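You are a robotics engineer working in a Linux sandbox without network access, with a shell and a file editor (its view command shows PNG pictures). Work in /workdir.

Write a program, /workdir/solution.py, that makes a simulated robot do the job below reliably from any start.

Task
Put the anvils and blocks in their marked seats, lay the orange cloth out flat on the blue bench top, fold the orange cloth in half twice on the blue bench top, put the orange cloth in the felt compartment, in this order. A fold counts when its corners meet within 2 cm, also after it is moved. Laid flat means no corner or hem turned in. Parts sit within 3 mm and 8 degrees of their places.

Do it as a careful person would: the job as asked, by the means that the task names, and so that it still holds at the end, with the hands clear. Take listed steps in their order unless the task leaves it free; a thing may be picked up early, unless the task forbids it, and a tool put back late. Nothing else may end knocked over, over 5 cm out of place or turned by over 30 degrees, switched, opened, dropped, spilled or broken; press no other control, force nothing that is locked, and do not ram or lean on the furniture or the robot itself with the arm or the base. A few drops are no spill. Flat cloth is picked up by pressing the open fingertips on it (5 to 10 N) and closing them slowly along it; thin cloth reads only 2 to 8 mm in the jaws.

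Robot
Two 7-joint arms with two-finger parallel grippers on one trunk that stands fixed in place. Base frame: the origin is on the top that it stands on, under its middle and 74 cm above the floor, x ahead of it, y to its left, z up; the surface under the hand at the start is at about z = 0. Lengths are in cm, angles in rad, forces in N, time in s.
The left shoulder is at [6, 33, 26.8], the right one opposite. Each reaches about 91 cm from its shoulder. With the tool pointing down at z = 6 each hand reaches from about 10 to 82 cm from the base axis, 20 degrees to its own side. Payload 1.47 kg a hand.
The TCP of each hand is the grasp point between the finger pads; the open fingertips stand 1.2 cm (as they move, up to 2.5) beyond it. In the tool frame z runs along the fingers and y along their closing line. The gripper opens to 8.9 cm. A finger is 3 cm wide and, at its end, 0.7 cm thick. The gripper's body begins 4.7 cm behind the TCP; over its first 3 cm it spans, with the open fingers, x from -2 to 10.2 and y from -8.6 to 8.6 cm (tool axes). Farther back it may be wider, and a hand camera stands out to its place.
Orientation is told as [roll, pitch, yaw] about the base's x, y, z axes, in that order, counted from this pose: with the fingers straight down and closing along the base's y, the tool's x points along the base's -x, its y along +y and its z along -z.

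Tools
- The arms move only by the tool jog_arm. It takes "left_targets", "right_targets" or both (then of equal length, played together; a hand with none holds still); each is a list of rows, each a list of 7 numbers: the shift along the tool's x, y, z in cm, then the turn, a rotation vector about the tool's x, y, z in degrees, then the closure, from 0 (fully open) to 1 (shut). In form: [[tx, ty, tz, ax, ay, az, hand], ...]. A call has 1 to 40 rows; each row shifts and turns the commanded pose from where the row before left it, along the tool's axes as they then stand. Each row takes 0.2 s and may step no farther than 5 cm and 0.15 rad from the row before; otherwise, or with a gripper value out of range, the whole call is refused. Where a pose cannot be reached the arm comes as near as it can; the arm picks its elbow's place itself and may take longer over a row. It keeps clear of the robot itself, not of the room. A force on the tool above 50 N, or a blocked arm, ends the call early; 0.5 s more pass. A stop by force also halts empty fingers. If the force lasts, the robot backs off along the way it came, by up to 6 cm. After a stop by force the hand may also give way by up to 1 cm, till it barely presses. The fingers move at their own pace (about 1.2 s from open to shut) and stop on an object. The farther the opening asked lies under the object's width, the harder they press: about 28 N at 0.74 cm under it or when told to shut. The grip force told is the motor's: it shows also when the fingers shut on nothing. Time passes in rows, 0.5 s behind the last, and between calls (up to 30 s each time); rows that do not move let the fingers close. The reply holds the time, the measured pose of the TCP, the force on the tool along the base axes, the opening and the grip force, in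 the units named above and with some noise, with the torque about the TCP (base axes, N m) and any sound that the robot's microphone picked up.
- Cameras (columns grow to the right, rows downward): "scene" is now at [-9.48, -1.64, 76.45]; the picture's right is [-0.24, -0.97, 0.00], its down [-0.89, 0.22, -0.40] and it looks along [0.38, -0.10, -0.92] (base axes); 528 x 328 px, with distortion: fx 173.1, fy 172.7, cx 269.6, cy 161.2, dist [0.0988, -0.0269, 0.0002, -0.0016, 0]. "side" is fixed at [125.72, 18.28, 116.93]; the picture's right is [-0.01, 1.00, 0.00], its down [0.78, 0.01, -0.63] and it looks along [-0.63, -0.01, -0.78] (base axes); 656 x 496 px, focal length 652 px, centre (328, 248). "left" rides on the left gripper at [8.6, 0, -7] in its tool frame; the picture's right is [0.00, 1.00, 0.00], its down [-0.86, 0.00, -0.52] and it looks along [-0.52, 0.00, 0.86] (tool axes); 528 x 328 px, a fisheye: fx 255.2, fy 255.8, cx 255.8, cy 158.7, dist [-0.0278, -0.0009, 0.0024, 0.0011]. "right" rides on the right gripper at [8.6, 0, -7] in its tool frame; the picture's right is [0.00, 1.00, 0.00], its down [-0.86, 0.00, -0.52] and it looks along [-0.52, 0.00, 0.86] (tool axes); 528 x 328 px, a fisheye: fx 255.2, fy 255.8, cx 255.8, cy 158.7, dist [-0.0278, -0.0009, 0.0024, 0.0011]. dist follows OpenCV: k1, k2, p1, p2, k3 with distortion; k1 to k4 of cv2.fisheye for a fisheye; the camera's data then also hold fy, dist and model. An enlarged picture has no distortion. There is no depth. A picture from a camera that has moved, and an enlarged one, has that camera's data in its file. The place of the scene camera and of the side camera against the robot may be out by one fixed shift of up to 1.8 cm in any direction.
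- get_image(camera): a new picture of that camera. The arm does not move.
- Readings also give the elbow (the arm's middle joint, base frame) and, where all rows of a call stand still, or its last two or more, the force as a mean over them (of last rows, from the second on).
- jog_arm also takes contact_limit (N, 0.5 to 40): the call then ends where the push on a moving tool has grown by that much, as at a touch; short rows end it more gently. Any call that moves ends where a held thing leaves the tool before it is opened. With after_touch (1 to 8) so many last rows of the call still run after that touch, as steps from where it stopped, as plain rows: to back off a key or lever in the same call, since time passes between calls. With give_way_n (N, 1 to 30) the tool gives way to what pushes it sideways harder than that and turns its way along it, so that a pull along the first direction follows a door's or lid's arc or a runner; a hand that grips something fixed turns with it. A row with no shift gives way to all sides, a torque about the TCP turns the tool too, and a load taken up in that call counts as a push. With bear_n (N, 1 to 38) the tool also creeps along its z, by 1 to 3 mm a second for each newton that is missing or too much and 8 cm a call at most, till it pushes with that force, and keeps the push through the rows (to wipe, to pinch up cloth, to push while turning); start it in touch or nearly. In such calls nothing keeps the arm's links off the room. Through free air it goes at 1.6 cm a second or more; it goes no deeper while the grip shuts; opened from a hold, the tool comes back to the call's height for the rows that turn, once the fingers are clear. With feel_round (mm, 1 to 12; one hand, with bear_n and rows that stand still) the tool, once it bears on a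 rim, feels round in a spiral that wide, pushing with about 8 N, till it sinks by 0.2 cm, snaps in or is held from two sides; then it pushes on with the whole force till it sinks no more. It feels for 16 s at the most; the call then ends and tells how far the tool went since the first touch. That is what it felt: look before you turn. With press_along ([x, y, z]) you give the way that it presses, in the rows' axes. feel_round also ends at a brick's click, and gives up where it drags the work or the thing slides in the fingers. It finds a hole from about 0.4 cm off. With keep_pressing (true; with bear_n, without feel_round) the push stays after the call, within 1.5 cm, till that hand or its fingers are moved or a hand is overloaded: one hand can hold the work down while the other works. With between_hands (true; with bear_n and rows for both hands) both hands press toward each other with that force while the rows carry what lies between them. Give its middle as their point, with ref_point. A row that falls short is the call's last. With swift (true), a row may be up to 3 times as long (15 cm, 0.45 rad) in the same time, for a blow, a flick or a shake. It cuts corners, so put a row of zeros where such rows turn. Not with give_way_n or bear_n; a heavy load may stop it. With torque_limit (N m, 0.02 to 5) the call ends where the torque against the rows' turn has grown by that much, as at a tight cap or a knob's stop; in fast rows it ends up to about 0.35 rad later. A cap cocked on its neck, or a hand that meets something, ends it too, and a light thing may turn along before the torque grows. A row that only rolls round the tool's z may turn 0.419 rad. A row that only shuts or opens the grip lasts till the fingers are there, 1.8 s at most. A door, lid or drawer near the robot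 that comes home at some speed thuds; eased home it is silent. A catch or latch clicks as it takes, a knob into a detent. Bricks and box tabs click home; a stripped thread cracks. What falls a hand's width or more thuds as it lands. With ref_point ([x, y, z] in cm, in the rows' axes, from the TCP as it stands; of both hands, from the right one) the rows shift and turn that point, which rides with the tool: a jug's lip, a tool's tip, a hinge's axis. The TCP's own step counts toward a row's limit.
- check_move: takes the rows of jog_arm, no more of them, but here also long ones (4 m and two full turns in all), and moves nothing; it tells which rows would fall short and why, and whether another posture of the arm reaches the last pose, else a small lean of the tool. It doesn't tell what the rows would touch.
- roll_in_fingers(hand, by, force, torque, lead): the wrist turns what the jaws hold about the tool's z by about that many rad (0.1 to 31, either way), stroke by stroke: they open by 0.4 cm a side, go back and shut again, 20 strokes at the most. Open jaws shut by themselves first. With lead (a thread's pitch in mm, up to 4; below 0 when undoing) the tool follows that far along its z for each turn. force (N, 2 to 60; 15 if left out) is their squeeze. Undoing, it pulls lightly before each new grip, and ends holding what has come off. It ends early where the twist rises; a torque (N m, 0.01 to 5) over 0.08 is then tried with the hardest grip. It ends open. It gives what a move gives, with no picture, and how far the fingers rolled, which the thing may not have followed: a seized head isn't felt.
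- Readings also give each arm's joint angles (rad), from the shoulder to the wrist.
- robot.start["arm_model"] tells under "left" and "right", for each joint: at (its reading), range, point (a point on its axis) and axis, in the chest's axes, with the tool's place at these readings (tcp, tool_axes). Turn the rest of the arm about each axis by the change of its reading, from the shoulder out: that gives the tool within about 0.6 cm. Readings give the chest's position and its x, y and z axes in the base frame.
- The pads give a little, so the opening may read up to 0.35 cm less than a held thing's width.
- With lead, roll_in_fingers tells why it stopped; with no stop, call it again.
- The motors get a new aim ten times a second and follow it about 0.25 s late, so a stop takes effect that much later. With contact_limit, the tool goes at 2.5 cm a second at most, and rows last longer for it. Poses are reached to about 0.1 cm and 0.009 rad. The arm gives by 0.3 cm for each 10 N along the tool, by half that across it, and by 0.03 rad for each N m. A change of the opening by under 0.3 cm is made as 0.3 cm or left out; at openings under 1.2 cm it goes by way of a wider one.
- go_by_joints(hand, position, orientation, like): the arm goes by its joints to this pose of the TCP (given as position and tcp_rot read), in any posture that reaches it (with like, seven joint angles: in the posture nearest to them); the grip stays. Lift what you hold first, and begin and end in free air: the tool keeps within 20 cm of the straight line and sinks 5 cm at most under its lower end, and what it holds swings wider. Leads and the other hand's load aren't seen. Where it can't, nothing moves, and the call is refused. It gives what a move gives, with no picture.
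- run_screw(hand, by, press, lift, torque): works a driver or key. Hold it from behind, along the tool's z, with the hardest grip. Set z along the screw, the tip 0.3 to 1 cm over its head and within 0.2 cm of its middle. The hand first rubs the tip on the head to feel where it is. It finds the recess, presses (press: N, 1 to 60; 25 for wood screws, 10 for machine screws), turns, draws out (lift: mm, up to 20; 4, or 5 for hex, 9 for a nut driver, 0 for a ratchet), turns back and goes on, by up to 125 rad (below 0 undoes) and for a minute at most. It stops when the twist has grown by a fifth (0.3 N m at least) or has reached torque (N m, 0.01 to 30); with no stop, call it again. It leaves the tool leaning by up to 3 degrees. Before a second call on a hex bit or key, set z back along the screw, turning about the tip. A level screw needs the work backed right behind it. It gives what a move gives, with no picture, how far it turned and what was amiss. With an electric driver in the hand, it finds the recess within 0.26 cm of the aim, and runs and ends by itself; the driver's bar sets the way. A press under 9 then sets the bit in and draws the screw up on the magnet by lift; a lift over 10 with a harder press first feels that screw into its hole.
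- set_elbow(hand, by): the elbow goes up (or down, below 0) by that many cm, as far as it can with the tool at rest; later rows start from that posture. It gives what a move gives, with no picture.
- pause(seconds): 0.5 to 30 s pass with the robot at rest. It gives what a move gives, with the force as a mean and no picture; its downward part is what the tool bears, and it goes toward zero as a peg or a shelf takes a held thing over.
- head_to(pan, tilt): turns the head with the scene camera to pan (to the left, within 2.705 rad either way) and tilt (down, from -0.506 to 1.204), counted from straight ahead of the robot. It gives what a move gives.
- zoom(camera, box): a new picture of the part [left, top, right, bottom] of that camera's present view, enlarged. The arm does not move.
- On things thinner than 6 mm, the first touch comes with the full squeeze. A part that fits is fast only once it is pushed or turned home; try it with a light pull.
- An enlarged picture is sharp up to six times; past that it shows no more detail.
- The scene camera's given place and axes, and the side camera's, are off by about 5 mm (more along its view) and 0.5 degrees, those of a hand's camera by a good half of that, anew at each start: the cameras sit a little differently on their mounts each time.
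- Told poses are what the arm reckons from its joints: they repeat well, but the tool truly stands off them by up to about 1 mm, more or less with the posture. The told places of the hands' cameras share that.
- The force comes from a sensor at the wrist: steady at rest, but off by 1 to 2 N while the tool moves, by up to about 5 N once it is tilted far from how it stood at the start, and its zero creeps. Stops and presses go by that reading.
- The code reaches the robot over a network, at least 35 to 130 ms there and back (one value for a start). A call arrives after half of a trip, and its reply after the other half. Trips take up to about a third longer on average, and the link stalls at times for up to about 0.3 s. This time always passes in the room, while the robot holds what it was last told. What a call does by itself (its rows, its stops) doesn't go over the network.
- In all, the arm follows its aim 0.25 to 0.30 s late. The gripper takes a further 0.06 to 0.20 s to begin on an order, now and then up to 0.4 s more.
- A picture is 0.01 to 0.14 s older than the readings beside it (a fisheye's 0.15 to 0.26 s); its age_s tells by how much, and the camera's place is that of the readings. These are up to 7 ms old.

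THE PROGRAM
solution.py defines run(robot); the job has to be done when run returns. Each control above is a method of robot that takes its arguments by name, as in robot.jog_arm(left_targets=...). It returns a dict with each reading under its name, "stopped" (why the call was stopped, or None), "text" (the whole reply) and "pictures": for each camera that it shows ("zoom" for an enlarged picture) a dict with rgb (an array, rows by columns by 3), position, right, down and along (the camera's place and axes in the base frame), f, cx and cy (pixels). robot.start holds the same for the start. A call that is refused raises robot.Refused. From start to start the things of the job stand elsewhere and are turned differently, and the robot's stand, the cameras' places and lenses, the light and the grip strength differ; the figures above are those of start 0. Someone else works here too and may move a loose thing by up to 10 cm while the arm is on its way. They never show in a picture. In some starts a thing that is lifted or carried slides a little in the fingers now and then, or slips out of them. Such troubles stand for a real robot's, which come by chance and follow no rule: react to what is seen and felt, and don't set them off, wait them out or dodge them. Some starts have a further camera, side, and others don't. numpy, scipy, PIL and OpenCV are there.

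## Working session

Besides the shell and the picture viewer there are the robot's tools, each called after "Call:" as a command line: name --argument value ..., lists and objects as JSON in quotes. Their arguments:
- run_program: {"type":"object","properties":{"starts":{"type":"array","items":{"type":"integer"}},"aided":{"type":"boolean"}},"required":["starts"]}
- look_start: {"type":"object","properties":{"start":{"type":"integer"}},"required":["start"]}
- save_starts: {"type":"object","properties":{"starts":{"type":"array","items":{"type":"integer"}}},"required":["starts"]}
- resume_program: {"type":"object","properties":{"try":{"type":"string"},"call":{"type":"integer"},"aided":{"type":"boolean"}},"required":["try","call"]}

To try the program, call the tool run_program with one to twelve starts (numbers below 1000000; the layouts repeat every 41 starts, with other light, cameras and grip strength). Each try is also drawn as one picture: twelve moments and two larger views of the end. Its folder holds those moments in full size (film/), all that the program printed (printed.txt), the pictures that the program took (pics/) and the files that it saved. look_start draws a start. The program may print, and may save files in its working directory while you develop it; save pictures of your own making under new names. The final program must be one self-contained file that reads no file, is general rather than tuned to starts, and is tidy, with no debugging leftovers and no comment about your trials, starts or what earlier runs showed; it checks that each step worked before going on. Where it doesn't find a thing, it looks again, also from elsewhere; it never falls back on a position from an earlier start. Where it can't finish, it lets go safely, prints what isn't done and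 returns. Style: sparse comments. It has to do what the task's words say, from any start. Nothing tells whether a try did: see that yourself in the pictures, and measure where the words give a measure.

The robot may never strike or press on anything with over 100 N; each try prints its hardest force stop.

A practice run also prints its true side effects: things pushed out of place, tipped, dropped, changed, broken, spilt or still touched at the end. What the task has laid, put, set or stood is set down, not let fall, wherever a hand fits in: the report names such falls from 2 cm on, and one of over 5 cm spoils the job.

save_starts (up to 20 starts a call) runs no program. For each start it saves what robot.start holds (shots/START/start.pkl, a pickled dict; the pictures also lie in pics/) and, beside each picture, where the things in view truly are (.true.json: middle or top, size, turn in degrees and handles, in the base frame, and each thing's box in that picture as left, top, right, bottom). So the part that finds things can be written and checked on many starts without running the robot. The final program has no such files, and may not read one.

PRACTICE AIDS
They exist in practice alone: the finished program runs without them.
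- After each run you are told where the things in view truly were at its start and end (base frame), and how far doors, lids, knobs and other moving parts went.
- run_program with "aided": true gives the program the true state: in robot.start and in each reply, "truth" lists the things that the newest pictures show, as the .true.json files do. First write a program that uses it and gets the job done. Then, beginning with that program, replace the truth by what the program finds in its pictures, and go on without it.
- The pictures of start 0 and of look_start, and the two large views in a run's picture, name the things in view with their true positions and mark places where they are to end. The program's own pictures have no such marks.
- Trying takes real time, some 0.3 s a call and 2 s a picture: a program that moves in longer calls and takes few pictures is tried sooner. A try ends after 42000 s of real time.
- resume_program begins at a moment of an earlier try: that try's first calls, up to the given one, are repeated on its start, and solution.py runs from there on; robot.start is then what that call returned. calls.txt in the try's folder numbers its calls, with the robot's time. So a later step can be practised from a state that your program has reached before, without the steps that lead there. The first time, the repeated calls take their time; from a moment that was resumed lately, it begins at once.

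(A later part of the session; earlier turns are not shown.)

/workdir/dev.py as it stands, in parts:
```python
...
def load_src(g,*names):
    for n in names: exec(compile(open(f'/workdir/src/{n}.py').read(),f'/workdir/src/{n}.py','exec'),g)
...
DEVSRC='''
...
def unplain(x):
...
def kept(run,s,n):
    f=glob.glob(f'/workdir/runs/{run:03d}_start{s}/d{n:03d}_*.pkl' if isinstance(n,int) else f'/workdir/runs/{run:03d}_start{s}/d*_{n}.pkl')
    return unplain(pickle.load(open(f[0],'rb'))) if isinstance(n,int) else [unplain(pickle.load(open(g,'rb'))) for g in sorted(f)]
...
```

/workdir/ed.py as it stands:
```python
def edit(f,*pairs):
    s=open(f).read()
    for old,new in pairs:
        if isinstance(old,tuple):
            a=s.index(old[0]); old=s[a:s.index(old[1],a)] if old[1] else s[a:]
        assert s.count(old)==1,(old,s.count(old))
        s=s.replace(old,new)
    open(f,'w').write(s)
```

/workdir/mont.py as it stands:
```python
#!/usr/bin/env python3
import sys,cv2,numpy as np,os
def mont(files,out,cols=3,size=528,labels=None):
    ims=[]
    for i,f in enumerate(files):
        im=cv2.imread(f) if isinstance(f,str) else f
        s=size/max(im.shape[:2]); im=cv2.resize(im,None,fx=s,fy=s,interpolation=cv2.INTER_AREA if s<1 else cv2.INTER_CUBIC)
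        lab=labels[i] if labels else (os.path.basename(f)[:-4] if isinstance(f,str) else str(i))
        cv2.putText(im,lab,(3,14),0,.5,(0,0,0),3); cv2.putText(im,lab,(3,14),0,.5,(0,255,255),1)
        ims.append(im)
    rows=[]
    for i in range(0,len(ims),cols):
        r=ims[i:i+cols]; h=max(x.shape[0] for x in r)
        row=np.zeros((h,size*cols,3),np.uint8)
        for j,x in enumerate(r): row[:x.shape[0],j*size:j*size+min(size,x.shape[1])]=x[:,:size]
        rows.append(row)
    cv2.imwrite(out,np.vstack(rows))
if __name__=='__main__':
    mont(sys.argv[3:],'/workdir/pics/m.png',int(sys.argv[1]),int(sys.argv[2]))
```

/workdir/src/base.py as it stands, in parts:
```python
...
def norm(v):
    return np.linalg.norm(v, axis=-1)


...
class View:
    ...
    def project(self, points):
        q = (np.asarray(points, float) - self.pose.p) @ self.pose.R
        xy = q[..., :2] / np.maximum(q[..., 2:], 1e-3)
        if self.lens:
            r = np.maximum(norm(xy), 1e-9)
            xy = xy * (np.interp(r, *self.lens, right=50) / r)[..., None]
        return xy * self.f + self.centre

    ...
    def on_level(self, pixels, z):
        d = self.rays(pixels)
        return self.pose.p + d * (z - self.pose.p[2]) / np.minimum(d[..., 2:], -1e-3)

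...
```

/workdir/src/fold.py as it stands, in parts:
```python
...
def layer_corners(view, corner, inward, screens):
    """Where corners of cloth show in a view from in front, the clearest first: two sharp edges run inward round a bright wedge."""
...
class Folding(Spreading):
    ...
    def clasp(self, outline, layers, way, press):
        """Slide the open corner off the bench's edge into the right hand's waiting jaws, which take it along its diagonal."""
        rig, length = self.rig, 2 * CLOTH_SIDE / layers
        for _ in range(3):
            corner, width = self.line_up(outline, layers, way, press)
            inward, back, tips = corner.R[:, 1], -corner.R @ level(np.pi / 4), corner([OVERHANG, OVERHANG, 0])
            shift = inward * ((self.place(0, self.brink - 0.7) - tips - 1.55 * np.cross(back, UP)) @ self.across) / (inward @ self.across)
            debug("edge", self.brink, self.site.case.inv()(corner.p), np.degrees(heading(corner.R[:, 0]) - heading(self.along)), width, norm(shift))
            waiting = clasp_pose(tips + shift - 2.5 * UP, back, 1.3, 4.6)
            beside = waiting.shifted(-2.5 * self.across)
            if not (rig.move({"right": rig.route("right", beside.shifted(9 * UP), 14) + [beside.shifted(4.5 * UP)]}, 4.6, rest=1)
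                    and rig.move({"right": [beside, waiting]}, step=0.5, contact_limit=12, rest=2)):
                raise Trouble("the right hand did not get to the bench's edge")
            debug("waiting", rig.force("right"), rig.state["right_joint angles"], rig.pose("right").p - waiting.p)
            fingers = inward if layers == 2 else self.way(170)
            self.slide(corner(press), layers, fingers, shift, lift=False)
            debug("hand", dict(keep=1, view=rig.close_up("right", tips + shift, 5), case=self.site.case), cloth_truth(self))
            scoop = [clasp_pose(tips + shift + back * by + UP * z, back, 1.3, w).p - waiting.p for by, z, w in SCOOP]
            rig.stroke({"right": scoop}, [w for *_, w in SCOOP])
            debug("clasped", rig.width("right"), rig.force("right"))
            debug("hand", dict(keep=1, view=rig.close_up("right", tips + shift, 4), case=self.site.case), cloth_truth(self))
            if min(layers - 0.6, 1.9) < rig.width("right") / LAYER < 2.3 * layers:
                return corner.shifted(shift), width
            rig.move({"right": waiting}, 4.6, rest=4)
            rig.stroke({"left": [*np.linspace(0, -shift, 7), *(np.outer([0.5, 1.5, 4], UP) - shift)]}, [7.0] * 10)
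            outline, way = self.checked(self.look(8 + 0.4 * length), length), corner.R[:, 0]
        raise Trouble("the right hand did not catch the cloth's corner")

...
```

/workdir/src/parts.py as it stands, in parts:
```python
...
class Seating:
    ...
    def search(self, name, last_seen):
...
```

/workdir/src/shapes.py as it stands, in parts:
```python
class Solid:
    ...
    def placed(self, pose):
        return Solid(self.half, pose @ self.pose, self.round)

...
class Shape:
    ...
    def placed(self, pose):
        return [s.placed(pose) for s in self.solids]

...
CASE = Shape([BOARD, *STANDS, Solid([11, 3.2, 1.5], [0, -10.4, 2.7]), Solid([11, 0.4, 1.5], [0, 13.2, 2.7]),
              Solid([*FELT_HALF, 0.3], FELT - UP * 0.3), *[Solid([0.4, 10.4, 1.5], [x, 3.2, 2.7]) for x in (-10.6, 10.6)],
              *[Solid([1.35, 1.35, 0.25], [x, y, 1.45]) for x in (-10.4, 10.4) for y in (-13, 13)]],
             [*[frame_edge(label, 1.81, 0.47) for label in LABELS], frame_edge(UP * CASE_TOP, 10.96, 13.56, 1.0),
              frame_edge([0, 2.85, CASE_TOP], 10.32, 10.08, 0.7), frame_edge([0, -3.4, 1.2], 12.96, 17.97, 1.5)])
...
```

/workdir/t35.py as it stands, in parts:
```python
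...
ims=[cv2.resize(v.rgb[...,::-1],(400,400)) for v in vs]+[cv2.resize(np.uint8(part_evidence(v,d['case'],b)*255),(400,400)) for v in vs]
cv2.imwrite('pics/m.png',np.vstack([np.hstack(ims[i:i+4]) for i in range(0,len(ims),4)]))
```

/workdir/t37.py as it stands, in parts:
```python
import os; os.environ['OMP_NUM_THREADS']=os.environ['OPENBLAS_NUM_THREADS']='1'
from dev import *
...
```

```bash
cd /workdir; python - <<'E'
from ed import edit
edit('src/fold.py',
('''        for _ in range(3):
            corner, width = self.line_up''','''        for thinnest in (layers / 2 + 0.4, 1.4, 1.4):
            corner, width = self.line_up'''),
('if min(layers - 0.6, 1.9) < rig.width','if thinnest < rig.width'))
E
cat > t38.py <<'E'
"""collect the inspection pictures: fronts.pkl"""
from dev import *
import re
load_src(globals(),"base","shapes","vision","survey","cloth"); exec(DEVSRC)
out=[]
for f in sorted(glob.glob('runs/0*/log.txt')):
    run,s=int(f[5:8]),int(re.search(r'start(\d+)',f)[1])
    if run<35: continue
    stage=None
    for l in open(f):
        m=re.search(r'ACT: (f1|f2|st)$',l.strip())
        if m: stage=m[1]
        m=re.search(r'front: #(\d+)',l)
        if m:
            d=kept(run,s,int(m[1]))
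            t=[t for t in d['truth'] or [] if t['name']=='orange cloth']
            if not t: continue
            out.append(dict(run=run,s=s,n=int(m[1]),stage=stage,T=np.array(t[0]['own_corners']),corner=d['corner'],inward=d['inward'],file=glob.glob(f'runs/{run:03d}_start{s}/d{int(m[1]):03d}_*')[0]))
pickle.dump(out,open('fronts.pkl','wb'))
import collections; print(collections.Counter((o['run'],o['stage']) for o in out))
E
python t38.py
cat > t39.py <<'E'
"""t39.py stage(s) minrun : detector vs truth"""
import os; os.environ['OMP_NUM_THREADS']=os.environ['OPENBLAS_NUM_THREADS']='1'
from dev import *
load_src(globals(),"base","shapes","vision","survey","cloth",'spread','fold'); exec(DEVSRC)
cv2.setNumThreads(1)
def debug(*a): pass
F=[o for o in pickle.load(open('fronts.pkl','rb')) if o['stage'] in sys.argv[1] and o['run']>=int(sys.argv[2])]
def one(o):
    d=unplain(pickle.load(open(o['file'],'rb'))); v=d['view']; k=2 if o['stage']=='f1' else 4
    T=o['T'][np.argsort(norm(o['T']-o['corner']))[:k]]
    P=layer_corners(v,d['corner'],d['inward'],CASE.placed(d['case']))[:k]
    err=norm(T[:,None]-T).max(); est=norm(P[:,None]-P).max() if len(P) else 9
    TP=v.on_level(v.project(T),d['corner'][2]+.3); app=norm(TP[:,None]-TP).max()
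    im=v.rgb[::-1,::-1,::-1].copy(); W=v.size[0]-1
    for q in v.project(T): cv2.circle(im,tuple(np.int32(np.clip(W-q,-99,999)).tolist()),4,(255,255,255),-1)
    for q in v.project(P.reshape(-1,3)): cv2.circle(im,tuple(np.int32(W-q).tolist()),10,(0,255,0),2)
    im=cv2.resize(im[64:464,14:514],(300,240),interpolation=cv2.INTER_AREA)
    cv2.putText(im,f"{o['run']}/{o['s']}#{o['n']} {o['stage']} t{err:.2f} e{est:.2f}",(1,12),0,.45,(0,255,255),1)
    return err,app,est,len(P),im
from multiprocessing import Pool
with Pool(2) as P: R=P.map(one,F)
A=np.array([r[:4] for r in R]); ok=A[:,0]<=2
for th in (1.5,1.7,1.8,1.93,2.1): print(th,'accepted good',(ok&(A[:,2]<=th)).sum(),'of',ok.sum(),'accepted bad',(~ok&(A[:,2]<=th)).sum(),'of',(~ok).sum())
print(' '.join('%.1f/%.1f/%.1f'%tuple(a[:3]) for a in A[np.argsort(A[:,0])]))
ims=[r[4] for r in sorted(R,key=lambda r:r[0]) if (r[0]<=2)!=(r[2]<=1.93) or len(sys.argv)>3][:36]
ims+=[np.zeros_like(ims[0])]*(-len(ims)%6)
cv2.imwrite('pics/m.png',np.vstack([np.hstack(ims[i:i+6]) for i in range(0,len(ims),6)]))
E
time python t39.py f1 43; python t39.py f2,st 43
```

```text
Counter({(37, 'f1'): 92, (37, 'f2'): 80, (43, 'f1'): 58, (48, 'f1'): 50, (49, 'f1'): 50, (46, 'f1'): 48, (35, 'f1'): 26, (46, 'f2'): 26, (36, 'f1'): 22, (49, 'f2'): 20, (48, 'f2'): 17, (35, 'f2'): 16, (48, 'st'): 13, (49, 'st'): 13, (37, 'st'): 7, (46, 'st'): 7, (43, 'f2'): 6, (43, 'st'): 4, (35, 'st'): 3, (38, 'f2'): 1, (39, 'f2'): 1, (41, 'f2'): 1, (42, 'f2'): 1, (42, 'st'): 1, (47, 'f2'): 1})
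1.5 accepted good 176 of 184 accepted bad 2 of 22
1.7 accepted good 176 of 184 accepted bad 4 of 22
1.8 accepted good 177 of 184 accepted bad 6 of 22
1.93 accepted good 179 of 184 accepted bad 6 of 22
2.1 accepted good 179 of 184 accepted bad 9 of 22
0.1/0.1/0.0 0.1/0.1/0.0 0.1/0.1/4.0 0.1/0.0/0.0 0.1/0.1/0.0 0.1/0.1/0.0 0.1/0.1/0.0 0.2/0.2/0.4 0.2/0.1/0.0 0.2/0.1/0.0 0.2/0.1/0.0 0.2/0.1/0.0 0.2/0.2/0.0 0.2/0.2/0.3 0.2/0.2/0.0 0.2/0.2/0.0 0.2/0.3/0.0 0.3/0.3/0.4 0.3/0.2/0.0 0.3/0.3/0.4 0.3/0.2/0.0 0.3/0.1/0.0 0.3/0.3/0.4 0.3/0.3/0.4 0.3/0.4/0.5 0.3/0.3/0.0 0.3/0.3/0.0 0.3/0.3/0.4 0.4/0.4/0.0 0.4/0.4/0.5 0.4/0.3/0.3 0.4/0.3/0.0 0.4/0.4/0.5 0.4/0.3/0.0 0.4/0.4/0.5 0.4/0.5/0.5 0.4/0.3/0.0 0.4/0.5/0.6 0.4/0.4/0.4 0.4/0.5/0.5 0.4/0.4/0.5 0.4/0.3/0.0 0.4/0.5/0.6 0.4/0.4/0.0 0.4/0.4/0.5 0.5/0.5/0.6 0.5/0.5/0.5 0.5/0.6/0.7 0.5/0.3/0.3 0.5/0.3/0.4 0.5/0.2/0.0 0.5/0.2/0.0 0.5/0.4/0.5 0.5/0.4/0.5 0.5/0.4/0.5 0.5/0.5/0.5 0.5/0.7/0.8 0.5/0.4/0.5 0.5/0.5/0.5 0.5/0.5/0.5 0.5/0.6/0.7 0.5/0.2/0.0 0.5/0.6/0.6 0.5/0.6/0.6 0.5/0.4/0.0 0.5/0.6/0.6 0.5/0.3/0.0 0.5/0.2/0.3 0.5/0.7/0.7 0.5/0.5/0.6 0.5/0.5/0.0 0.5/0.4/0.0 0.5/0.7/0.7 0.5/0.6/0.7 0.5/0.3/0.4 0.5/0.6/0.7 0.5/0.6/0.7 0.5/0.6/0.7 0.6/0.4/0.4 0.6/0.6/0.0 0.6/0.6/0.7 0.6/0.5/0.6 0.6/0.2/0.0 0.6/0.6/0.6 0.6/0.6/0.6 0.6/0.6/0.6 0.6/0.7/0.8 0.6/0.7/0.8 0.6/0.7/0.8 0.6/0.8/0.0 0.6/0.6/0.0 0.6/0.6/0.0 0.6/0.7/0.8 0.6/0.7/0.8 0.6/0.6/0.0 0.7/0.8/0.9 0.7/0.9/1.1 0.7/0.8/0.9 0.7/0.6/0.6 0.7/0.7/0.9 0.7/0.5/0.0 0.7/0.5/0.0 0.7/0.8/0.9 0.7/0.5/0.6 0.7/0.9/0.9 0.7/0.6/0.0 0.7/0.8/0.9 0.7/0.6/0.0 0.7/0.9/1.0 0.7/0.8/0.8 0.7/0.8/0.8 0.7/0.8/0.9 0.7/0.7/0.7 0.7/0.7/0.7 0.7/0.7/0.6 0.7/0.8/0.9 0.7/0.7/0.8 0.7/0.8/0.8 0.7/0.6/0.0 0.8/0.4/0.5 0.8/0.7/0.8 0.8/1.0/1.0 0.8/1.0/1.0 0.8/0.8/0.0 0.8/0.8/0.0 0.8/0.8/0.7 0.8/0.8/0.7 0.8/0.8/0.8 0.8/0.9/0.9 0.8/0.8/0.8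 0.8/1.1/1.2 0.9/0.8/0.8 0.9/1.1/1.3 0.9/0.9/0.9 0.9/0.8/0.9 0.9/1.1/1.2 0.9/0.9/1.0 0.9/1.2/1.3 0.9/1.0/1.0 0.9/1.2/1.2 0.9/0.9/0.9 0.9/0.9/0.9 0.9/1.1/1.3 0.9/1.0/1.0 0.9/1.0/1.2 0.9/0.9/0.8 0.9/0.9/0.8 0.9/0.8/0.7 0.9/1.0/1.0 0.9/0.9/0.0 0.9/0.7/0.8 0.9/1.0/0.0 1.0/1.1/1.1 1.0/1.2/1.2 1.0/0.9/0.9 1.0/1.1/1.0 1.0/1.3/1.4 1.0/1.3/0.0 1.0/0.7/0.9 1.1/1.3/1.4 1.1/1.5/1.4 1.1/1.0/0.0 1.1/1.1/1.1 1.1/1.4/0.0 1.1/1.0/0.0 1.1/0.8/0.0 1.2/1.2/0.0 1.2/1.2/0.0 1.2/1.2/0.0 1.2/1.2/1.3 1.2/1.1/0.0 1.2/1.3/1.3 1.2/1.7/1.8 1.3/1.4/1.5 1.3/1.9/0.0 1.4/1.4/1.3 1.4/1.4/1.3 1.6/1.8/3.9 1.7/1.7/4.6 1.7/2.5/2.2 1.8/1.8/1.9 1.8/1.8/1.8 1.8/2.2/5.9 2.0/1.3/1.0 2.1/2.0/2.0 2.1/2.0/2.0 2.1/2.1/2.0 2.1/2.1/2.1 2.2/2.6/1.7 2.2/2.2/2.1 2.3/2.8/1.7 2.3/2.3/2.2 2.3/2.5/1.7 2.4/2.6/1.8 3.4/3.6/3.6 3.6/3.8/3.7 3.9/4.5/2.9 4.3/4.4/0.0 4.3/4.6/0.0 4.3/4.3/3.1 4.4/5.3/3.4 4.5/4.1/2.9 4.5/4.4/3.4 4.6/4.6/3.3 4.6/4.3/3.0 4.7/4.8/3.3
1.5 accepted good 28 of 58 accepted bad 11 of 49
1.7 accepted good 35 of 58 accepted bad 14 of 49
1.8 accepted good 37 of 58 accepted bad 14 of 49
1.93 accepted good 42 of 58 accepted bad 14 of 49
2.1 accepted good 45 of 58 accepted bad 16 of 49
0.5/0.5/0.4 0.7/0.8/0.9 0.7/0.9/0.7 0.7/0.7/0.7 0.8/1.1/0.7 0.8/1.0/3.6 0.8/1.0/1.1 1.0/1.0/0.9 1.0/1.0/1.0 1.0/1.3/0.7 1.0/1.2/2.0 1.1/1.4/1.4 1.1/1.3/1.3 1.1/1.2/1.2 1.1/1.2/1.3 1.1/1.2/1.3 1.1/1.3/2.4 1.2/1.4/0.0 1.2/1.2/1.2 1.2/1.3/1.4 1.2/1.4/1.3 1.2/1.7/3.7 1.2/1.6/0.6 1.2/1.5/1.3 1.3/1.6/1.5 1.3/1.6/1.4 1.3/1.7/1.8 1.3/1.7/1.4 1.4/1.4/0.0 1.4/1.5/1.3 1.4/1.6/1.6 1.5/1.8/1.3 1.5/1.7/1.9 1.6/2.1/1.5 1.6/1.9/1.5 1.6/2.4/1.9 1.7/2.1/6.0 1.7/1.7/1.7 1.8/1.6/1.7 1.8/1.9/3.0 1.8/2.0/3.4 1.8/2.0/2.0 1.8/1.7/1.3 1.8/1.9/1.6 1.8/2.6/2.7 1.8/2.5/2.5 1.8/2.1/1.9 1.8/1.9/1.8 1.9/2.2/1.2 1.9/2.5/2.4 1.9/2.0/6.1 1.9/2.2/2.2 1.9/2.1/1.8 1.9/2.0/2.0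 1.9/2.3/4.0 1.9/2.0/1.9 1.9/2.1/1.1 2.0/2.2/2.9 2.1/2.1/3.3 2.1/2.3/1.6 2.1/2.1/2.1 2.1/2.1/2.1 2.1/2.1/6.6 2.1/2.6/1.3 2.1/2.4/0.0 2.2/2.7/1.3 2.2/2.2/2.3 2.2/2.2/5.2 2.3/2.4/2.3 2.3/2.8/5.4 2.3/3.5/3.6 2.3/2.6/2.7 2.3/2.9/0.8 2.3/2.6/2.5 2.3/2.3/1.5 2.3/2.9/2.9 2.3/2.3/2.0 2.3/2.3/2.0 2.4/2.3/0.6 2.4/2.4/0.6 2.4/3.7/3.6 2.4/3.8/3.9 2.5/2.2/2.2 2.5/3.0/2.6 2.5/3.8/3.6 2.5/3.3/3.1 2.7/3.1/3.2 2.7/3.1/3.1 2.8/2.5/2.4 2.8/3.0/2.9 2.9/2.8/5.6 2.9/2.8/5.4 2.9/3.0/5.0 2.9/3.0/3.0 3.0/3.1/3.0 3.1/3.0/3.0 3.1/3.2/4.9 4.5/4.5/5.7 4.5/4.5/4.4 5.0/4.9/4.9 5.1/5.0/4.9 5.2/5.3/0.0 5.5/5.5/0.0 5.9/6.9/1.5 5.9/6.9/1.5 7.4/8.6/0.0 7.4/8.5/0.6
real	0m19.154s
user	0m34.852s
sys	0m1.451s
```

View /workdir/pics/m.png

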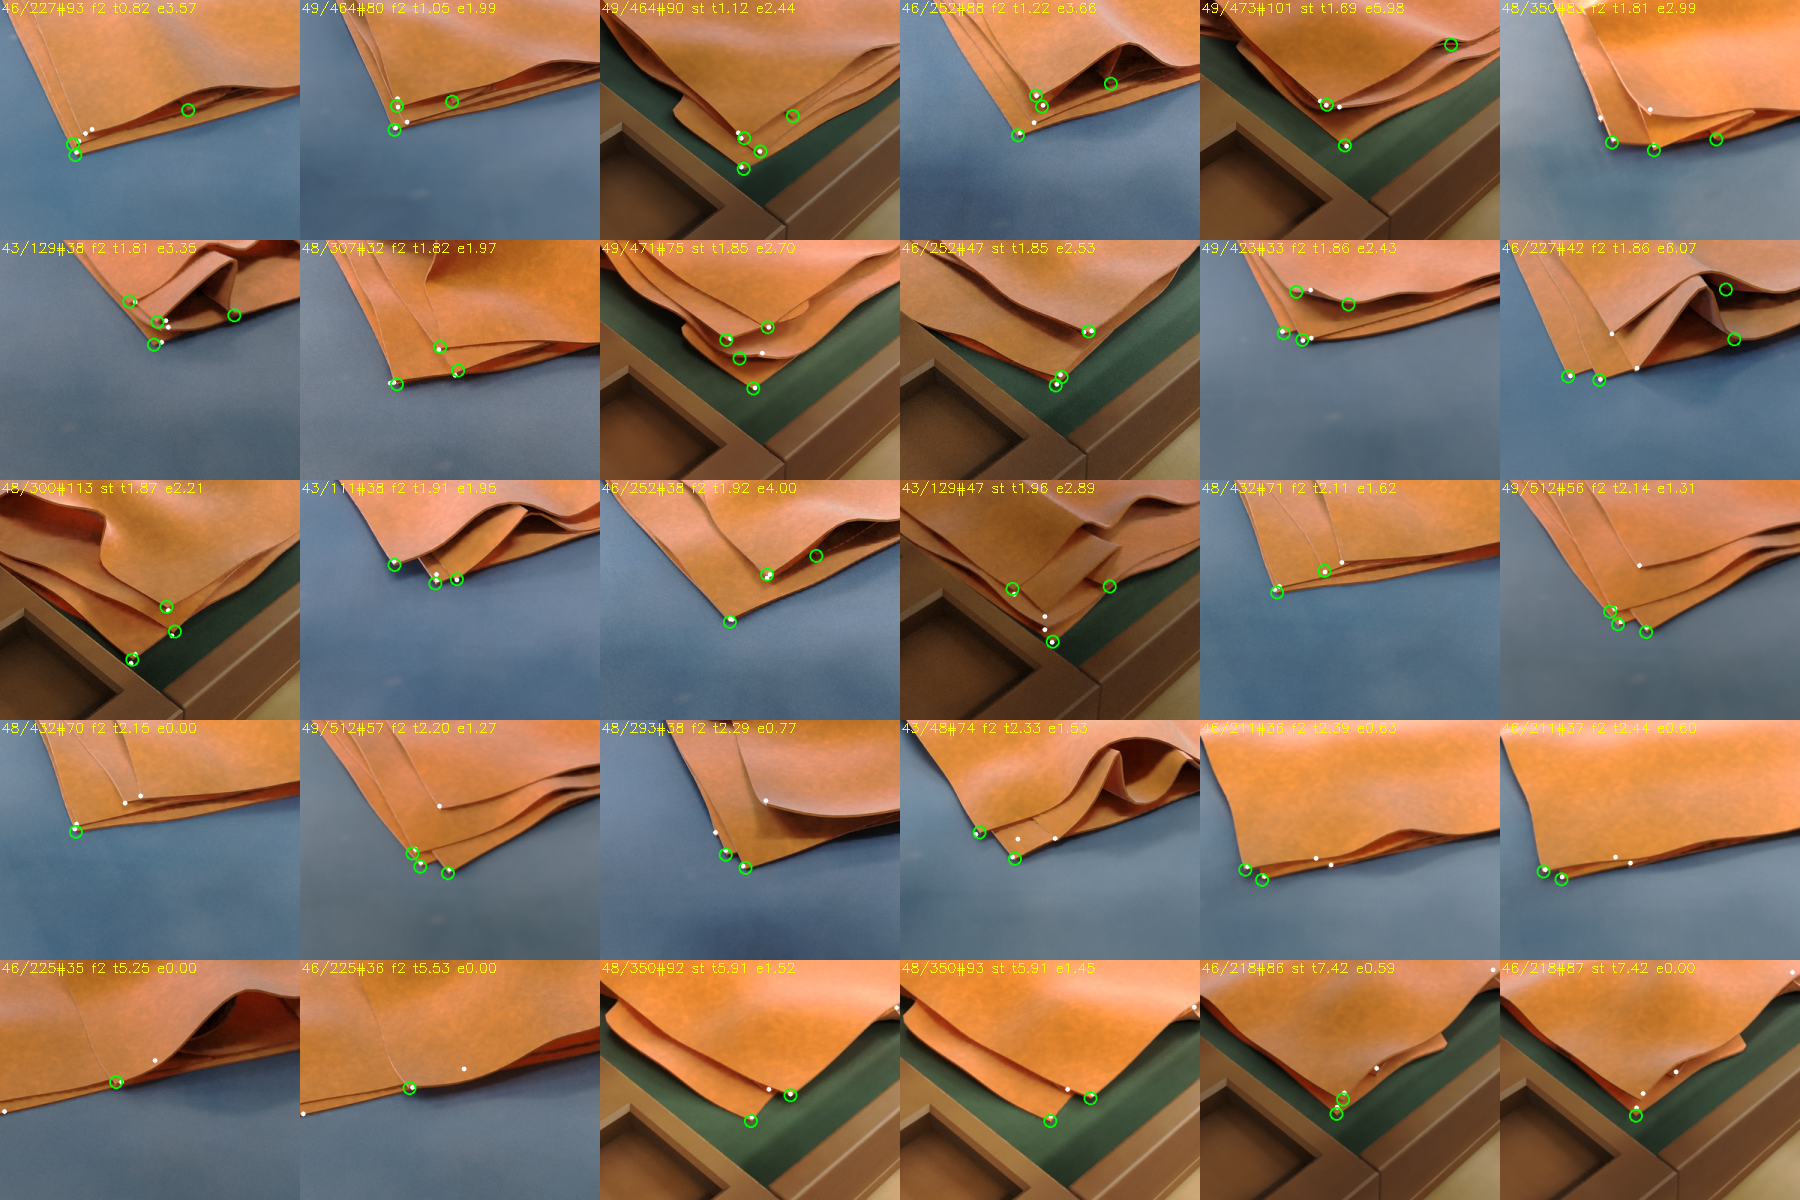

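```bash
cd /workdir; cat t32.py; python t32.py 49 | cut -c1-220
```

```text
"""t32.py runs : stow, true corners (bottom..top) relative to their mean in the packet frame, per stage"""
import sys,glob,re,ast
import numpy as np
np.set_printoptions(precision=1,suppress=True,linewidth=250,floatmode='fixed')
for run in sys.argv[1].split(','):
  for f in sorted(glob.glob(f'runs/{int(run):03d}_start*/log.txt'),key=lambda f:int(re.search(r'start(\d+)',f)[1])):
    L=[l.split('] ',1)[1].strip() for l in open(f)]
    s=re.search(r'start(\d+)',f)[1]
    for i,l in enumerate(L):
        if l=='ACT: st':
            k=max(j for j in range(i) if L[j].startswith('look')); order=None
            print(s)
            for t in [L[k]]+L[i+1:]:
                if t.startswith(('TROUBLE','STOWED')): print('   ',t[:50]); break
                if t.startswith(('ACT','clasped')): print('   ',t[:40])
                m=re.search(r'\((\[\[[^(]*\]\]), ',t)
                if m:
                    c=np.array(ast.literal_eval(m[1]))
                    if order is None: order=np.argsort(c[:,2])
                    c=c[order]; e=np.linalg.norm(c[:,None]-c,axis=-1).max()
                    print('   ',t.split(':')[0].ljust(6),re.search(r'#(\d+)',t)[0].ljust(5),'%.2f'%e,c[0],*(c[1:]-c[0]))
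416
    look   #52   1.36 [28.6  8.2  0.1] [0.4 0.1 0.1] [1.3 0.4 0.1] [0.6 0.8 0.4]
    look   #53   1.26 [ 25.2 -25.4   0.1] [-0.1  0.3  0.1] [-0.6  1.1  0.1] [-0.8  0.3  0.3]
    TROUBLE: the cloth's layers do not lie evenly
423
    look   #34   1.85 [28.9  9.7  0.1] [-0.7 -0.8  0.1] [-0.8 -0.5  0.2] [-0.2 -0.9  1.6]
    look   #35   1.97 [ 24.2 -23.8   0.1] [ 0.8 -0.7  0.0] [ 0.5 -0.8  0.2] [ 1.0 -0.1  1.7]
    hand   #36   2.52 [ 25.1 -29.2  -1.7] [ 0.7 -0.3 -0.1] [ 0.5 -1.0  0.5] [ 0.7 -1.0  2.2]
    clasped: 0.31 [ 1.7 -0.3  3.8]
    hand   #37   0.99 [ 25.1 -29.8   0.7] [ 0.7 -0.7  0.0] [ 0.5 -0.7  0.1] [ 0.7 -0.4  0.1]
    peek   #38   1.00 [ 23.3 -13.6  28.4] [ 1.0 -0.1  0.0] [ 0.8 -0.2  0.2] [0.7 0.0 0.0]
    peek   #39   0.73 [-7.3  9.1 22.7] [ 0.4  0.6 -0.1] [0.4 0.4 0.2] [ 0.2  0.5 -0.1]
    dangle #40   0.73 [-7.3  9.1 22.7] [ 0.4  0.6 -0.1] [0.4 0.4 0.2] [ 0.2  0.5 -0.1]
    peek   #41   0.73 [ 5.3 -3.6  4.8] [ 0.4  0.6 -0.1] [0.4 0.5 0.1] [ 0.2  0.5 -0.1]
    peek   #42   2.75 [ 7.2 -5.4  1.9] [0.1 0.9 0.1] [-0.2  0.9  0.2] [-1.2  1.7  1.8]
    ACT: i [ 7.35 -4.55  2.24]
    front  #43   2.50 [ 7.2 -5.3  1.9] [0.2 0.8 0.0] [-0.2  0.8  0.2] [-1.2  1.6  1.5]
    ACT: i [ 6.72 -3.92  2.24]
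    front  #44   2.39 [ 7.2 -5.3  1.9] [0.2 0.8 0.0] [-0.2  0.8  0.2] [-1.1  1.5  1.5]
    TROUBLE: the cloth's corners do not meet
423
    look   #84   0.75 [28.5  8.1  0.1] [-0.5 -0.4  0.0] [ 0.1 -0.1  0.1] [-0.3  0.3  0.2]
    look   #85   1.14 [ 24.9 -24.3   0.1] [ 0.3 -0.5  0.0] [ 0.2 -0.1  0.1] [-0.3 -1.1  0.1]
    hand   #86   1.15 [ 25.8 -29.3  -1.3] [ 0.2  0.0 -0.6] [0.0 0.1 0.1] [-0.4 -0.9 -0.3]
    clasped: 0.25 [1.  0.2 2.6]
    hand   #87   1.42 [ 25.7 -29.8   0.5] [ 0.2 -0.3  0.0] [0.1 0.0 0.0] [-0.3 -1.3  0.4]
    look   #88   1.93 [ 25.5 -23.6   0.2] [-0.1 -0.4 -0.1] [-0.3 -0.2  0.0] [-0.7 -1.8 -0.1]
    hand   #89   1.66 [ 26.1 -28.5  -1.2] [ 0.0 -0.1 -0.4] [-0.1 -0.1  0.0] [-0.6 -1.5 -0.4]
    clasped: 0.20 [ 1.2 -0.3  1.5]
    hand   #90   1.93 [ 26.1 -29.2   0.4] [-0.1 -0.1  0.0] [-0.2 -0.2  0.1] [-0.5 -1.8  0.5]
    look   #91   1.77 [ 25.5 -23.7   0.2] [ 0.0 -0.7 -0.1] [-0.2  0.0  0.1] [-0.5 -1.7 -0.1]
    hand   #92   1.75 [ 26.1 -28.6  -1.1] [ 0.0 -0.6 -0.3] [-0.2 -0.1  0.1] [-0.5 -1.6 -0.5]
    clasped: 0.25 [ 1.4 -0.6  1.9]
    hand   #93   1.91 [ 26.1 -29.2   0.3] [ 0.1 -0.5  0.2] [-0.2 -0.1  0.1] [-0.4 -1.8  0.5]
    look   #94   1.77 [ 25.5 -23.6   0.2] [-0.2 -0.9 -0.1] [-0.3 -0.1  0.1] [-0.5 -1.7 -0.1]
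    TROUBLE: the right hand did not catch the cloth's 
430
    look   #101  1.25 [28.6  7.9  0.1] [1.2 0.3 0.2] [ 0.3 -0.4  0.2] [1.0 0.1 0.3]
    look   #102  1.02 [ 24.5 -24.9   0.1] [-0.2  1.0  0.1] [0.5 0.3 0.2] [0.3 0.2 0.3]
    hand   #103  1.91 [ 25.3 -29.4  -1.8] [-0.2 -0.3  1.5] [ 0.5 -1.1  1.3] [ 0.5 -1.2  1.4]
    clasped: 0.32 [ 0.1 -0.6  3.4]
    hand   #104  1.24 [ 25.3 -30.7   0.8] [-0.2  0.8 -0.1] [ 0.5  0.2 -0.1] [ 0.5 -0.2  0.1]
    peek   #105  1.21 [ 24.1 -13.7  28.5] [-0.6  0.6 -0.5] [ 0.3  0.2 -0.5] [ 0.5  0.2 -0.2]
    peek   #106  0.91 [-6.8  9.6 22.8] [-0.7 -0.3 -0.5] [-0.1  0.2 -0.5] [-0.1  0.3 -0.2]
    dangle #107  0.91 [-6.8  9.6 22.8] [-0.7 -0.3 -0.5] [-0.1  0.2 -0.5] [-0.1  0.3 -0.2]
464
    look   #81   1.06 [27.7  9.0  0.1] [ 0.1 -0.4  0.1] [ 1.0 -0.3  0.2] [ 0.6 -0.2  0.2]
    look   #82   0.94 [ 24.6 -25.6   0.1] [0.2 0.1 0.1] [0.2 0.9 0.2] [0.2 0.5 0.3]
    hand   #83   1.61 [ 25.1 -29.7  -1.7] [ 0.4 -1.3  0.4] [ 0.4 -0.6  1.1] [ 0.4 -1.1  1.1]
    clasped: 0.36 [ 0.3 -0.2  2.3]
    hand   #84   0.93 [ 25.4 -31.1   0.8] [ 0.3 -0.3  0.1] [0.1 0.6 0.0] [0.2 0.1 0.2]
    peek   #85   0.93 [ 24.2 -13.8  28.8] [ 0.5 -0.1  0.0] [-0.1  0.4 -0.5] [ 0.2  0.2 -0.1]
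    peek   #86   0.91 [-6.7  9.5 23.2] [ 0.2  0.4 -0.1] [-0.5  0.1 -0.6] [-0.3  0.1 -0.2]
    dangle #87   0.91 [-6.7  9.5 23.2] [ 0.2  0.4 -0.1] [-0.5  0.1 -0.6] [-0.3  0.1 -0.2]
    peek   #88   0.86 [ 6.3 -3.1  5.5] [ 0.2  0.3 -0.2] [-0.5  0.0 -0.6] [-0.2  0.0 -0.2]
    peek   #89   1.16 [ 7.8 -5.3  2.4] [0.1 0.6 0.0] [-0.9  0.7  0.2] [-0.5  0.6  0.5]
    ACT: i [ 7.35 -4.55  2.24]
    front  #90   1.16 [ 7.9 -5.4  1.9] [0.0 0.7 0.1] [-0.9  0.7  0.2] [-0.7  0.6  0.2]
    look   #91   1.16 [ 7.9 -5.4  1.9] [0.0 0.7 0.1] [-0.9  0.7  0.2] [-0.7  0.6  0.2]
    TROUBLE: the cloth's layers do not lie evenly
471
    look   #65   1.63 [27.5  8.4  0.1] [ 0.1 -0.2  0.9] [0.7 0.2 1.0] [1.2 0.0 1.1]
    look   #66   1.77 [ 24.7 -25.2   0.1] [0.1 0.1 0.9] [-0.2  0.7  1.4] [0.3 0.9 1.5]
    hand   #67   2.83 [ 25.2 -29.3  -1.7] [ 0.5 -1.6  1.2] [ 0.0 -1.0  2.4] [ 0.5 -1.0  2.6]
    clasped: 0.43 [-2.1 -0.3  1.8]
    hand   #68   0.71 [ 25.2 -30.5   0.7] [ 0.3 -0.2  0.1] [-0.2  0.3  0.1] [0.5 0.2 0.1]
    peek   #69   0.77 [ 24.2 -13.6  28.7] [ 0.3  0.0 -0.1] [-0.4  0.3 -0.2] [ 0.2  0.4 -0.5]
    peek   #70   0.94 [-6.9  9.5 23.1] [0.1 0.3 0.0] [-0.6 -0.3 -0.2] [-0.5  0.3 -0.5]
    dangle #71   0.94 [-6.9  9.5 23.1] [0.1 0.3 0.0] [-0.6 -0.3 -0.2] [-0.5  0.3 -0.5]
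    peek   #72   0.83 [ 6.1 -3.1  5.1] [0.1 0.2 0.1] [-0.6 -0.2 -0.1] [-0.5  0.2 -0.4]
    peek   #73   2.77 [ 7.5 -4.6  2.2] [-0.3  0.6  0.9] [-1.6  0.5  2.2] [-1.3  1.5  1.9]
    ACT: i [ 7.35 -4.55  2.24]
    front  #74   2.32 [ 7.5 -4.6  1.9] [-0.2  0.5  0.9] [-1.4  0.0  1.1] [-1.2  1.3  1.5]
    ACT: i [ 6.72 -3.92  2.24]
    front  #75   1.78 [ 7.5 -4.6  1.9] [-0.2  0.5  0.9] [-1.1  0.1  1.1] [-0.7  1.3  1.0]
    look   #76   1.78 [ 7.5 -4.6  1.9] [-0.2  0.5  0.9] [-1.1  0.1  1.1] [-0.7  1.3  1.0]
    TROUBLE: the cloth's layers do not lie evenly
473
    look   #42   1.08 [36.8  7.0  0.2] [0.6 0.2 0.1] [0.3 0.0 0.1] [0.4 0.1 1.0]
    look   #43   0.95 [ 34.4 -25.1   0.2] [0.0 0.6 0.2] [0.1 0.3 0.1] [0.1 0.3 0.9]
    hand   #44   2.29 [ 35.3 -29.3  -1.8] [ 0.0 -0.6  0.9] [ 0.0 -0.4  0.1] [ 0.2 -1.4  1.8]
    clasped: 0.35 [-0.3  1.   2.8]
    hand   #45   0.46 [ 35.3 -30.4   0.8] [0.1 0.1 0.0] [ 0.2 -0.2  0.1] [ 0.2 -0.3  0.2]
    peek   #46   0.51 [ 34.0 -13.7  28.4] [-0.1  0.2 -0.3] [ 0.3  0.0 -0.1] [0.2 0.1 0.1]
    peek   #47   0.64 [-6.8  9.6 23.0] [-0.5  0.0 -0.4] [-0.1  0.2 -0.2] [-0.2  0.1  0.0]
    dangle #48   0.64 [-6.8  9.6 23.0] [-0.5  0.0 -0.4] [-0.1  0.2 -0.2] [-0.2  0.1  0.0]
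    peek   #49   0.64 [ 5.9 -3.3  5.0] [-0.5  0.0 -0.4] [-0.2  0.1 -0.2] [-0.2  0.1  0.1]
    peek   #50   1.35 [ 7.5 -4.9  2.2] [-1.0  0.4  0.0] [-0.4  0.3  0.0] [-0.5  0.6  1.1]
    ACT: i [ 7.35 -4.55  2.24]
    front  #51   1.08 [ 7.5 -4.9  2.1] [-1.0  0.4  0.1] [-0.4  0.3  0.1] [-0.3  0.4  0.6]
    look   #52   1.08 [ 7.5 -4.9  2.1] [-1.0  0.4  0.1] [-0.4  0.3  0.1] [-0.3  0.4  0.6]
    STOWED: [8.61 9.05 1.8 ] ('ERR', 1.12)
473
    look   #92   1.32 [37.6  7.8  0.1] [1.1 0.6 0.4] [0.3 0.0 0.8] [0.4 0.4 0.8]
    look   #93   1.27 [ 34.3 -25.3   0.1] [-0.3  1.2  0.3] [0.0 0.3 0.7] [-0.3  0.4  0.7]
    hand   #94   2.23 [ 35.0 -29.2  -1.8] [-0.2 -0.5  1.6] [ 0.3 -1.4  1.7] [-0.2 -1.3  1.8]
    clasped: 0.31 [-0.4  1.5  1.4]
    hand   #95   1.17 [ 35.1 -30.6   0.7] [-0.4  1.0 -0.1] [0.2 0.0 0.0] [-0.4  0.1  0.2]
    peek   #96   1.27 [ 34.5 -13.8  28.3] [-0.9  0.6 -0.5] [0.1 0.0 0.0] [-0.4  0.2  0.2]
    peek   #97   1.47 [-6.7  9.7 22.7] [-1.2 -0.6 -0.6] [-0.1  0.1  0.0] [-0.7 -0.5  0.1]
    dangle #98   1.47 [-6.7  9.7 22.7] [-1.2 -0.6 -0.6] [-0.1  0.1  0.0] [-0.7 -0.5  0.1]
    peek   #99   1.49 [ 6.0 -3.0  4.9] [-1.1 -0.6 -0.6] [0.0 0.2 0.0] [-0.5 -0.4  0.2]
    peek   #100  1.79 [ 7.2 -4.8  1.9] [-1.6  0.4  0.7] [-0.6  0.4  1.3] [-0.9  0.2  1.1]
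    ACT: i [ 7.35 -4.55  2.24]
    front  #101  1.72 [ 7.2 -4.8  1.9] [-1.6  0.4  0.5] [-0.6  0.3  1.0] [-1.1  0.2  0.8]
    look   #102  1.72 [ 7.2 -4.8  1.9] [-1.6  0.4  0.5] [-0.6  0.3  1.0] [-1.1  0.2  0.8]
    TROUBLE: the cloth's layers do not lie evenly
498
    look   #50   0.96 [27.7  7.1  0.1] [0.3 0.1 0.0] [0.1 0.1 0.1] [0.2 0.5 0.8]
    look   #51   0.97 [ 24.6 -25.3   0.1] [-0.1  0.3  0.0] [-0.1  0.2  0.0] [-0.3  0.2  0.9]
    hand   #52   1.86 [ 25.3 -29.8  -1.8] [-0.2  0.6 -0.1] [-0.1  0.1  0.1] [-0.3 -0.9  1.0]
    clasped: 0.27 [-0.1  0.1  0.8]
    hand   #53   0.84 [ 25.4 -30.8   0.7] [ 0.1  0.5 -0.2] [ 0.0 -0.1  0.0] [-0.4 -0.1  0.1]
    peek   #54   0.73 [ 24.7 -13.6  28.2] [-0.3  0.3 -0.4] [-0.1  0.1  0.1] [-0.4  0.1  0.3]
    peek   #55   0.73 [-6.6 10.0 22.8] [-0.3 -0.1 -0.4] [-0.2 -0.1  0.0] [-0.2 -0.3  0.3]
    dangle #56   0.73 [-6.6 10.0 22.8] [-0.3 -0.1 -0.4] [-0.2 -0.1  0.0] [-0.2 -0.3  0.3]
    peek   #57   0.67 [ 6.1 -2.8  4.6] [-0.3  0.0 -0.3] [-0.2 -0.1  0.0] [-0.3 -0.3  0.3]
    peek   #58   0.81 [ 7.4 -4.1  2.4] [-0.2 -0.1 -0.2] [-0.5 -0.1  0.0] [-0.6  0.0  0.5]
    ACT: i [ 7.35 -4.55  2.24]
    front  #59   0.73 [ 7.4 -4.1  2.3] [-0.2 -0.1 -0.2] [-0.5 -0.1  0.0] [-0.6  0.0  0.4]
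    look   #60   0.73 [ 7.4 -4.1  2.3] [-0.2 -0.1 -0.2] [-0.5 -0.1  0.0] [-0.6  0.0  0.4]
    STOWED: [9.39 8.12 1.8 ] ('ERR', 0.75)
505
    look   #45   0.75 [26.9  7.8  0.1] [ 0.7 -0.2  0.2] [ 0.1 -0.5  0.2] [0.2 0.0 0.3]
    look   #46   0.92 [ 24.4 -25.0   0.1] [0.4 0.8 0.2] [0.5 0.1 0.2] [0.2 0.2 0.3]
    hand   #47   2.27 [ 25.1 -28.9  -1.7] [ 0.5 -1.0  1.5] [ 0.7 -1.8  1.2] [ 0.3 -1.6  1.4]
    clasped: 0.31 [0.1 0.5 1.6]
    hand   #48   0.90 [ 25.1 -30.6   0.8] [ 0.4  0.8 -0.1] [0.6 0.0 0.0] [0.2 0.1 0.2]
    peek   #49   1.05 [ 24.2 -13.7  28.7] [-0.2  0.5 -0.9] [ 0.4  0.1 -0.4] [ 0.0  0.3 -0.2]
    peek   #50   1.14 [-6.7  9.5 23.1] [-0.7  0.1 -0.9] [ 0.0  0.4 -0.5] [-0.4  0.1 -0.3]
    dangle #51   1.14 [-6.7  9.5 23.1] [-0.7  0.1 -0.9] [ 0.0  0.4 -0.5] [-0.4  0.1 -0.3]
    peek   #52   1.31 [ 6.0 -3.0  5.3] [-0.7  0.1 -1.1] [-0.1  0.4 -0.8] [-0.3  0.0 -0.3]
    peek   #53   1.83 [ 7.7 -5.0  1.9] [-1.5  1.0  0.3] [-0.5  0.8  0.6] [-1.1  0.7  0.4]
    ACT: i [ 7.35 -4.55  2.24]
    front  #54   1.83 [ 7.7 -5.0  1.9] [-1.5  1.0  0.3] [-0.5  0.8  0.5] [-1.2  0.7  0.4]
    look   #55   1.83 [ 7.7 -5.0  1.9] [-1.5  1.0  0.3] [-0.5  0.8  0.5] [-1.2  0.7  0.4]
    TROUBLE: the cloth's layers do not lie evenly
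505
    look   #103  1.17 [28.3  7.5  0.1] [-0.1 -0.1  0.0] [1.0 0.1 0.3] [0.5 0.7 0.6]
    look   #104  1.27 [ 24.6 -25.0   0.1] [ 0.3 -0.2  0.0] [0.0 1.0 0.3] [-0.5  0.5  0.4]
    hand   #105  1.95 [ 25.3 -29.1  -1.8] [ 0.3 -1.7  0.3] [ 0.2 -0.9  1.4] [-0.4 -1.4  1.3]
    clasped: 0.36 [-0.3  0.6  2.7]
    hand   #106  1.06 [ 25.6 -30.8   0.7] [ 0.2 -0.3  0.2] [-0.1  0.7  0.0] [-0.7  0.2  0.3]
    peek   #107  1.14 [ 24.7 -13.8  28.6] [0.2 0.1 0.0] [-0.6  0.6 -0.5] [-0.9  0.3  0.2]
    peek   #108  1.19 [-6.5  9.9 23.0] [0.0 0.2 0.0] [-0.9 -0.3 -0.6] [-0.7 -0.7  0.2]
    dangle #109  1.19 [-6.5  9.9 23.0] [0.0 0.2 0.0] [-0.9 -0.3 -0.6] [-0.7 -0.7  0.2]
    peek   #110  1.22 [ 6.4 -2.7  5.1] [ 0.1  0.2 -0.1] [-0.9 -0.3 -0.6] [-0.8 -0.6  0.1]
    peek   #111  1.96 [ 8.4 -4.5  1.9] [-0.4  0.3  0.3] [-1.9  0.3  0.4] [-1.4  0.1  0.7]
    ACT: i [ 7.35 -4.55  2.24]
    front  #112  1.95 [ 8.4 -4.5  1.9] [-0.4  0.3  0.1] [-1.9  0.3  0.3] [-1.4  0.1  0.4]
    look   #113  1.95 [ 8.4 -4.5  1.9] [-0.4  0.3  0.1] [-1.9  0.3  0.3] [-1.4  0.1  0.4]
    STOWED: [8.49 9.03 1.8 ] ('ERR', 1.88)
512
    look   #97   0.47 [29.4  8.9  0.1] [ 0.3 -0.1  0.1] [0.3 0.0 0.2] [0.0 0.2 0.3]
    look   #98   1.14 [ 24.7 -25.3   0.1] [0.2 0.3 0.1] [-0.1  0.3  0.2] [ 0.2 -0.8  0.1]
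    hand   #99   2.35 [ 25.7 -29.2  -1.8] [ 0.2 -0.7  0.8] [ 0.0 -0.7  0.9] [ 0.3 -2.0  1.2]
    clasped: 0.27 [-0.4  0.2  2.4]
    hand   #100  1.52 [ 25.9 -30.3   0.6] [0.0 0.2 0.0] [-0.3  0.2  0.1] [ 0.2 -1.2  0.4]
    peek   #101  1.58 [ 24.3 -13.7  28.4] [-0.1  0.3 -0.3] [-0.3  0.3 -0.2] [ 0.8 -0.5  0.6]
    peek   #102  1.34 [-6.9  9.6 22.5] [-0.2  0.1 -0.3] [-0.4 -0.1 -0.1] [0.6 0.3 0.7]
    dangle #103  1.34 [-6.9  9.6 22.5] [-0.2  0.1 -0.3] [-0.4 -0.1 -0.1] [0.6 0.3 0.7]
    peek   #104  1.53 [ 5.8 -3.1  4.8] [-0.2  0.0 -0.2] [-0.5 -0.2 -0.1] [0.7 0.3 0.7]
    peek   #105  1.08 [ 7.4 -4.7  1.9] [-0.5  0.4  0.2] [-0.9  0.2  0.4] [0.1 0.6 0.4]
    ACT: i [ 7.35 -4.55  2.24]
    front  #106  1.08 [ 7.4 -4.7  1.9] [-0.5  0.4  0.1] [-0.9  0.2  0.3] [0.1 0.6 0.3]
    look   #107  1.08 [ 7.4 -4.7  1.9] [-0.5  0.4  0.1] [-0.9  0.2  0.3] [0.1 0.6 0.3]
    TROUBLE: the cloth's layers do not lie evenly
514
    look   #44   1.21 [39.4  6.5  0.1] [0.0 0.3 0.1] [ 0.6 -0.1  0.2] [1.1 0.4 0.3]
    look   #45   1.12 [ 34.9 -25.4   0.1] [-0.4  0.0  0.1] [0.1 0.6 0.2] [-0.3  1.0  0.4]
    hand   #46   1.75 [ 35.5 -29.4  -1.9] [-0.4 -1.5  0.8] [ 0.2 -1.1  1.3] [-0.2 -0.6  1.6]
    clasped: 0.32 [1.5 0.4 2. ]
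    hand   #47   0.85 [ 35.6 -31.0   0.7] [-0.5  0.0  0.1] [0.0 0.5 0.0] [-0.3  0.8  0.0]
    peek   #48   0.99 [ 34.7 -13.6  28.5] [-0.4  0.0  0.1] [-0.2  0.3 -0.5] [-0.7  0.5 -0.5]
    peek   #49   1.19 [-6.6  9.8 22.8] [-0.3 -0.3  0.1] [-0.4  0.0 -0.5] [-1.0 -0.4 -0.5]
    dangle #50   1.19 [-6.6  9.8 22.8] [-0.3 -0.3  0.1] [-0.4  0.0 -0.5] [-1.0 -0.4 -0.5]
    peek   #51   1.19 [ 6.2 -2.8  5.0] [-0.3 -0.2  0.0] [-0.5  0.1 -0.5] [-1.0 -0.4 -0.5]
    peek   #52   2.39 [ 8.1 -4.5  1.9] [-0.6  0.0  0.7] [-1.5  0.4  0.7] [-2.2  0.5  0.8]
    ACT: i [ 7.35 -4.55  2.24]
    front  #53   2.34 [ 8.1 -4.5  1.9] [-0.5 -0.1  0.5] [-1.5  0.4  0.6] [-2.2  0.4  0.7]
    ACT: i [ 6.72 -3.92  2.24]
    front  #54   2.29 [ 8.1 -4.5  1.9] [-0.5 -0.1  0.4] [-1.5  0.4  0.4] [-2.2  0.4  0.5]
    TROUBLE: the cloth's corners do not meet
514
    look   #105  1.09 [38.7  8.3  0.1] [ 0.7 -0.2  0.2] [ 0.3 -1.0  0.3] [ 0.5 -0.5  0.5]
    look   #106  1.06 [ 34.7 -25.4   0.1] [0.2 0.9 0.2] [1.0 0.2 0.2] [0.6 0.2 0.4]
    hand   #107  2.89 [ 35.4 -28.5  -2.1] [ 0.1 -1.8  1.6] [ 0.9 -2.3  1.0] [ 0.6 -2.4  1.5]
    clasped: 0.37 [1.3 0.2 0.6]
    hand   #108  2.50 [ 35.2 -28.9   0.2] [ 0.9 -1.5  0.1] [ 1.5 -2.0  0.1] [ 0.7 -2.1  0.4]
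    peek   #109  2.47 [ 33.0 -12.8  27.3] [ 1.5 -0.5  0.4] [ 2.3 -0.8  0.4] [ 1.7 -0.8  1.0]
```

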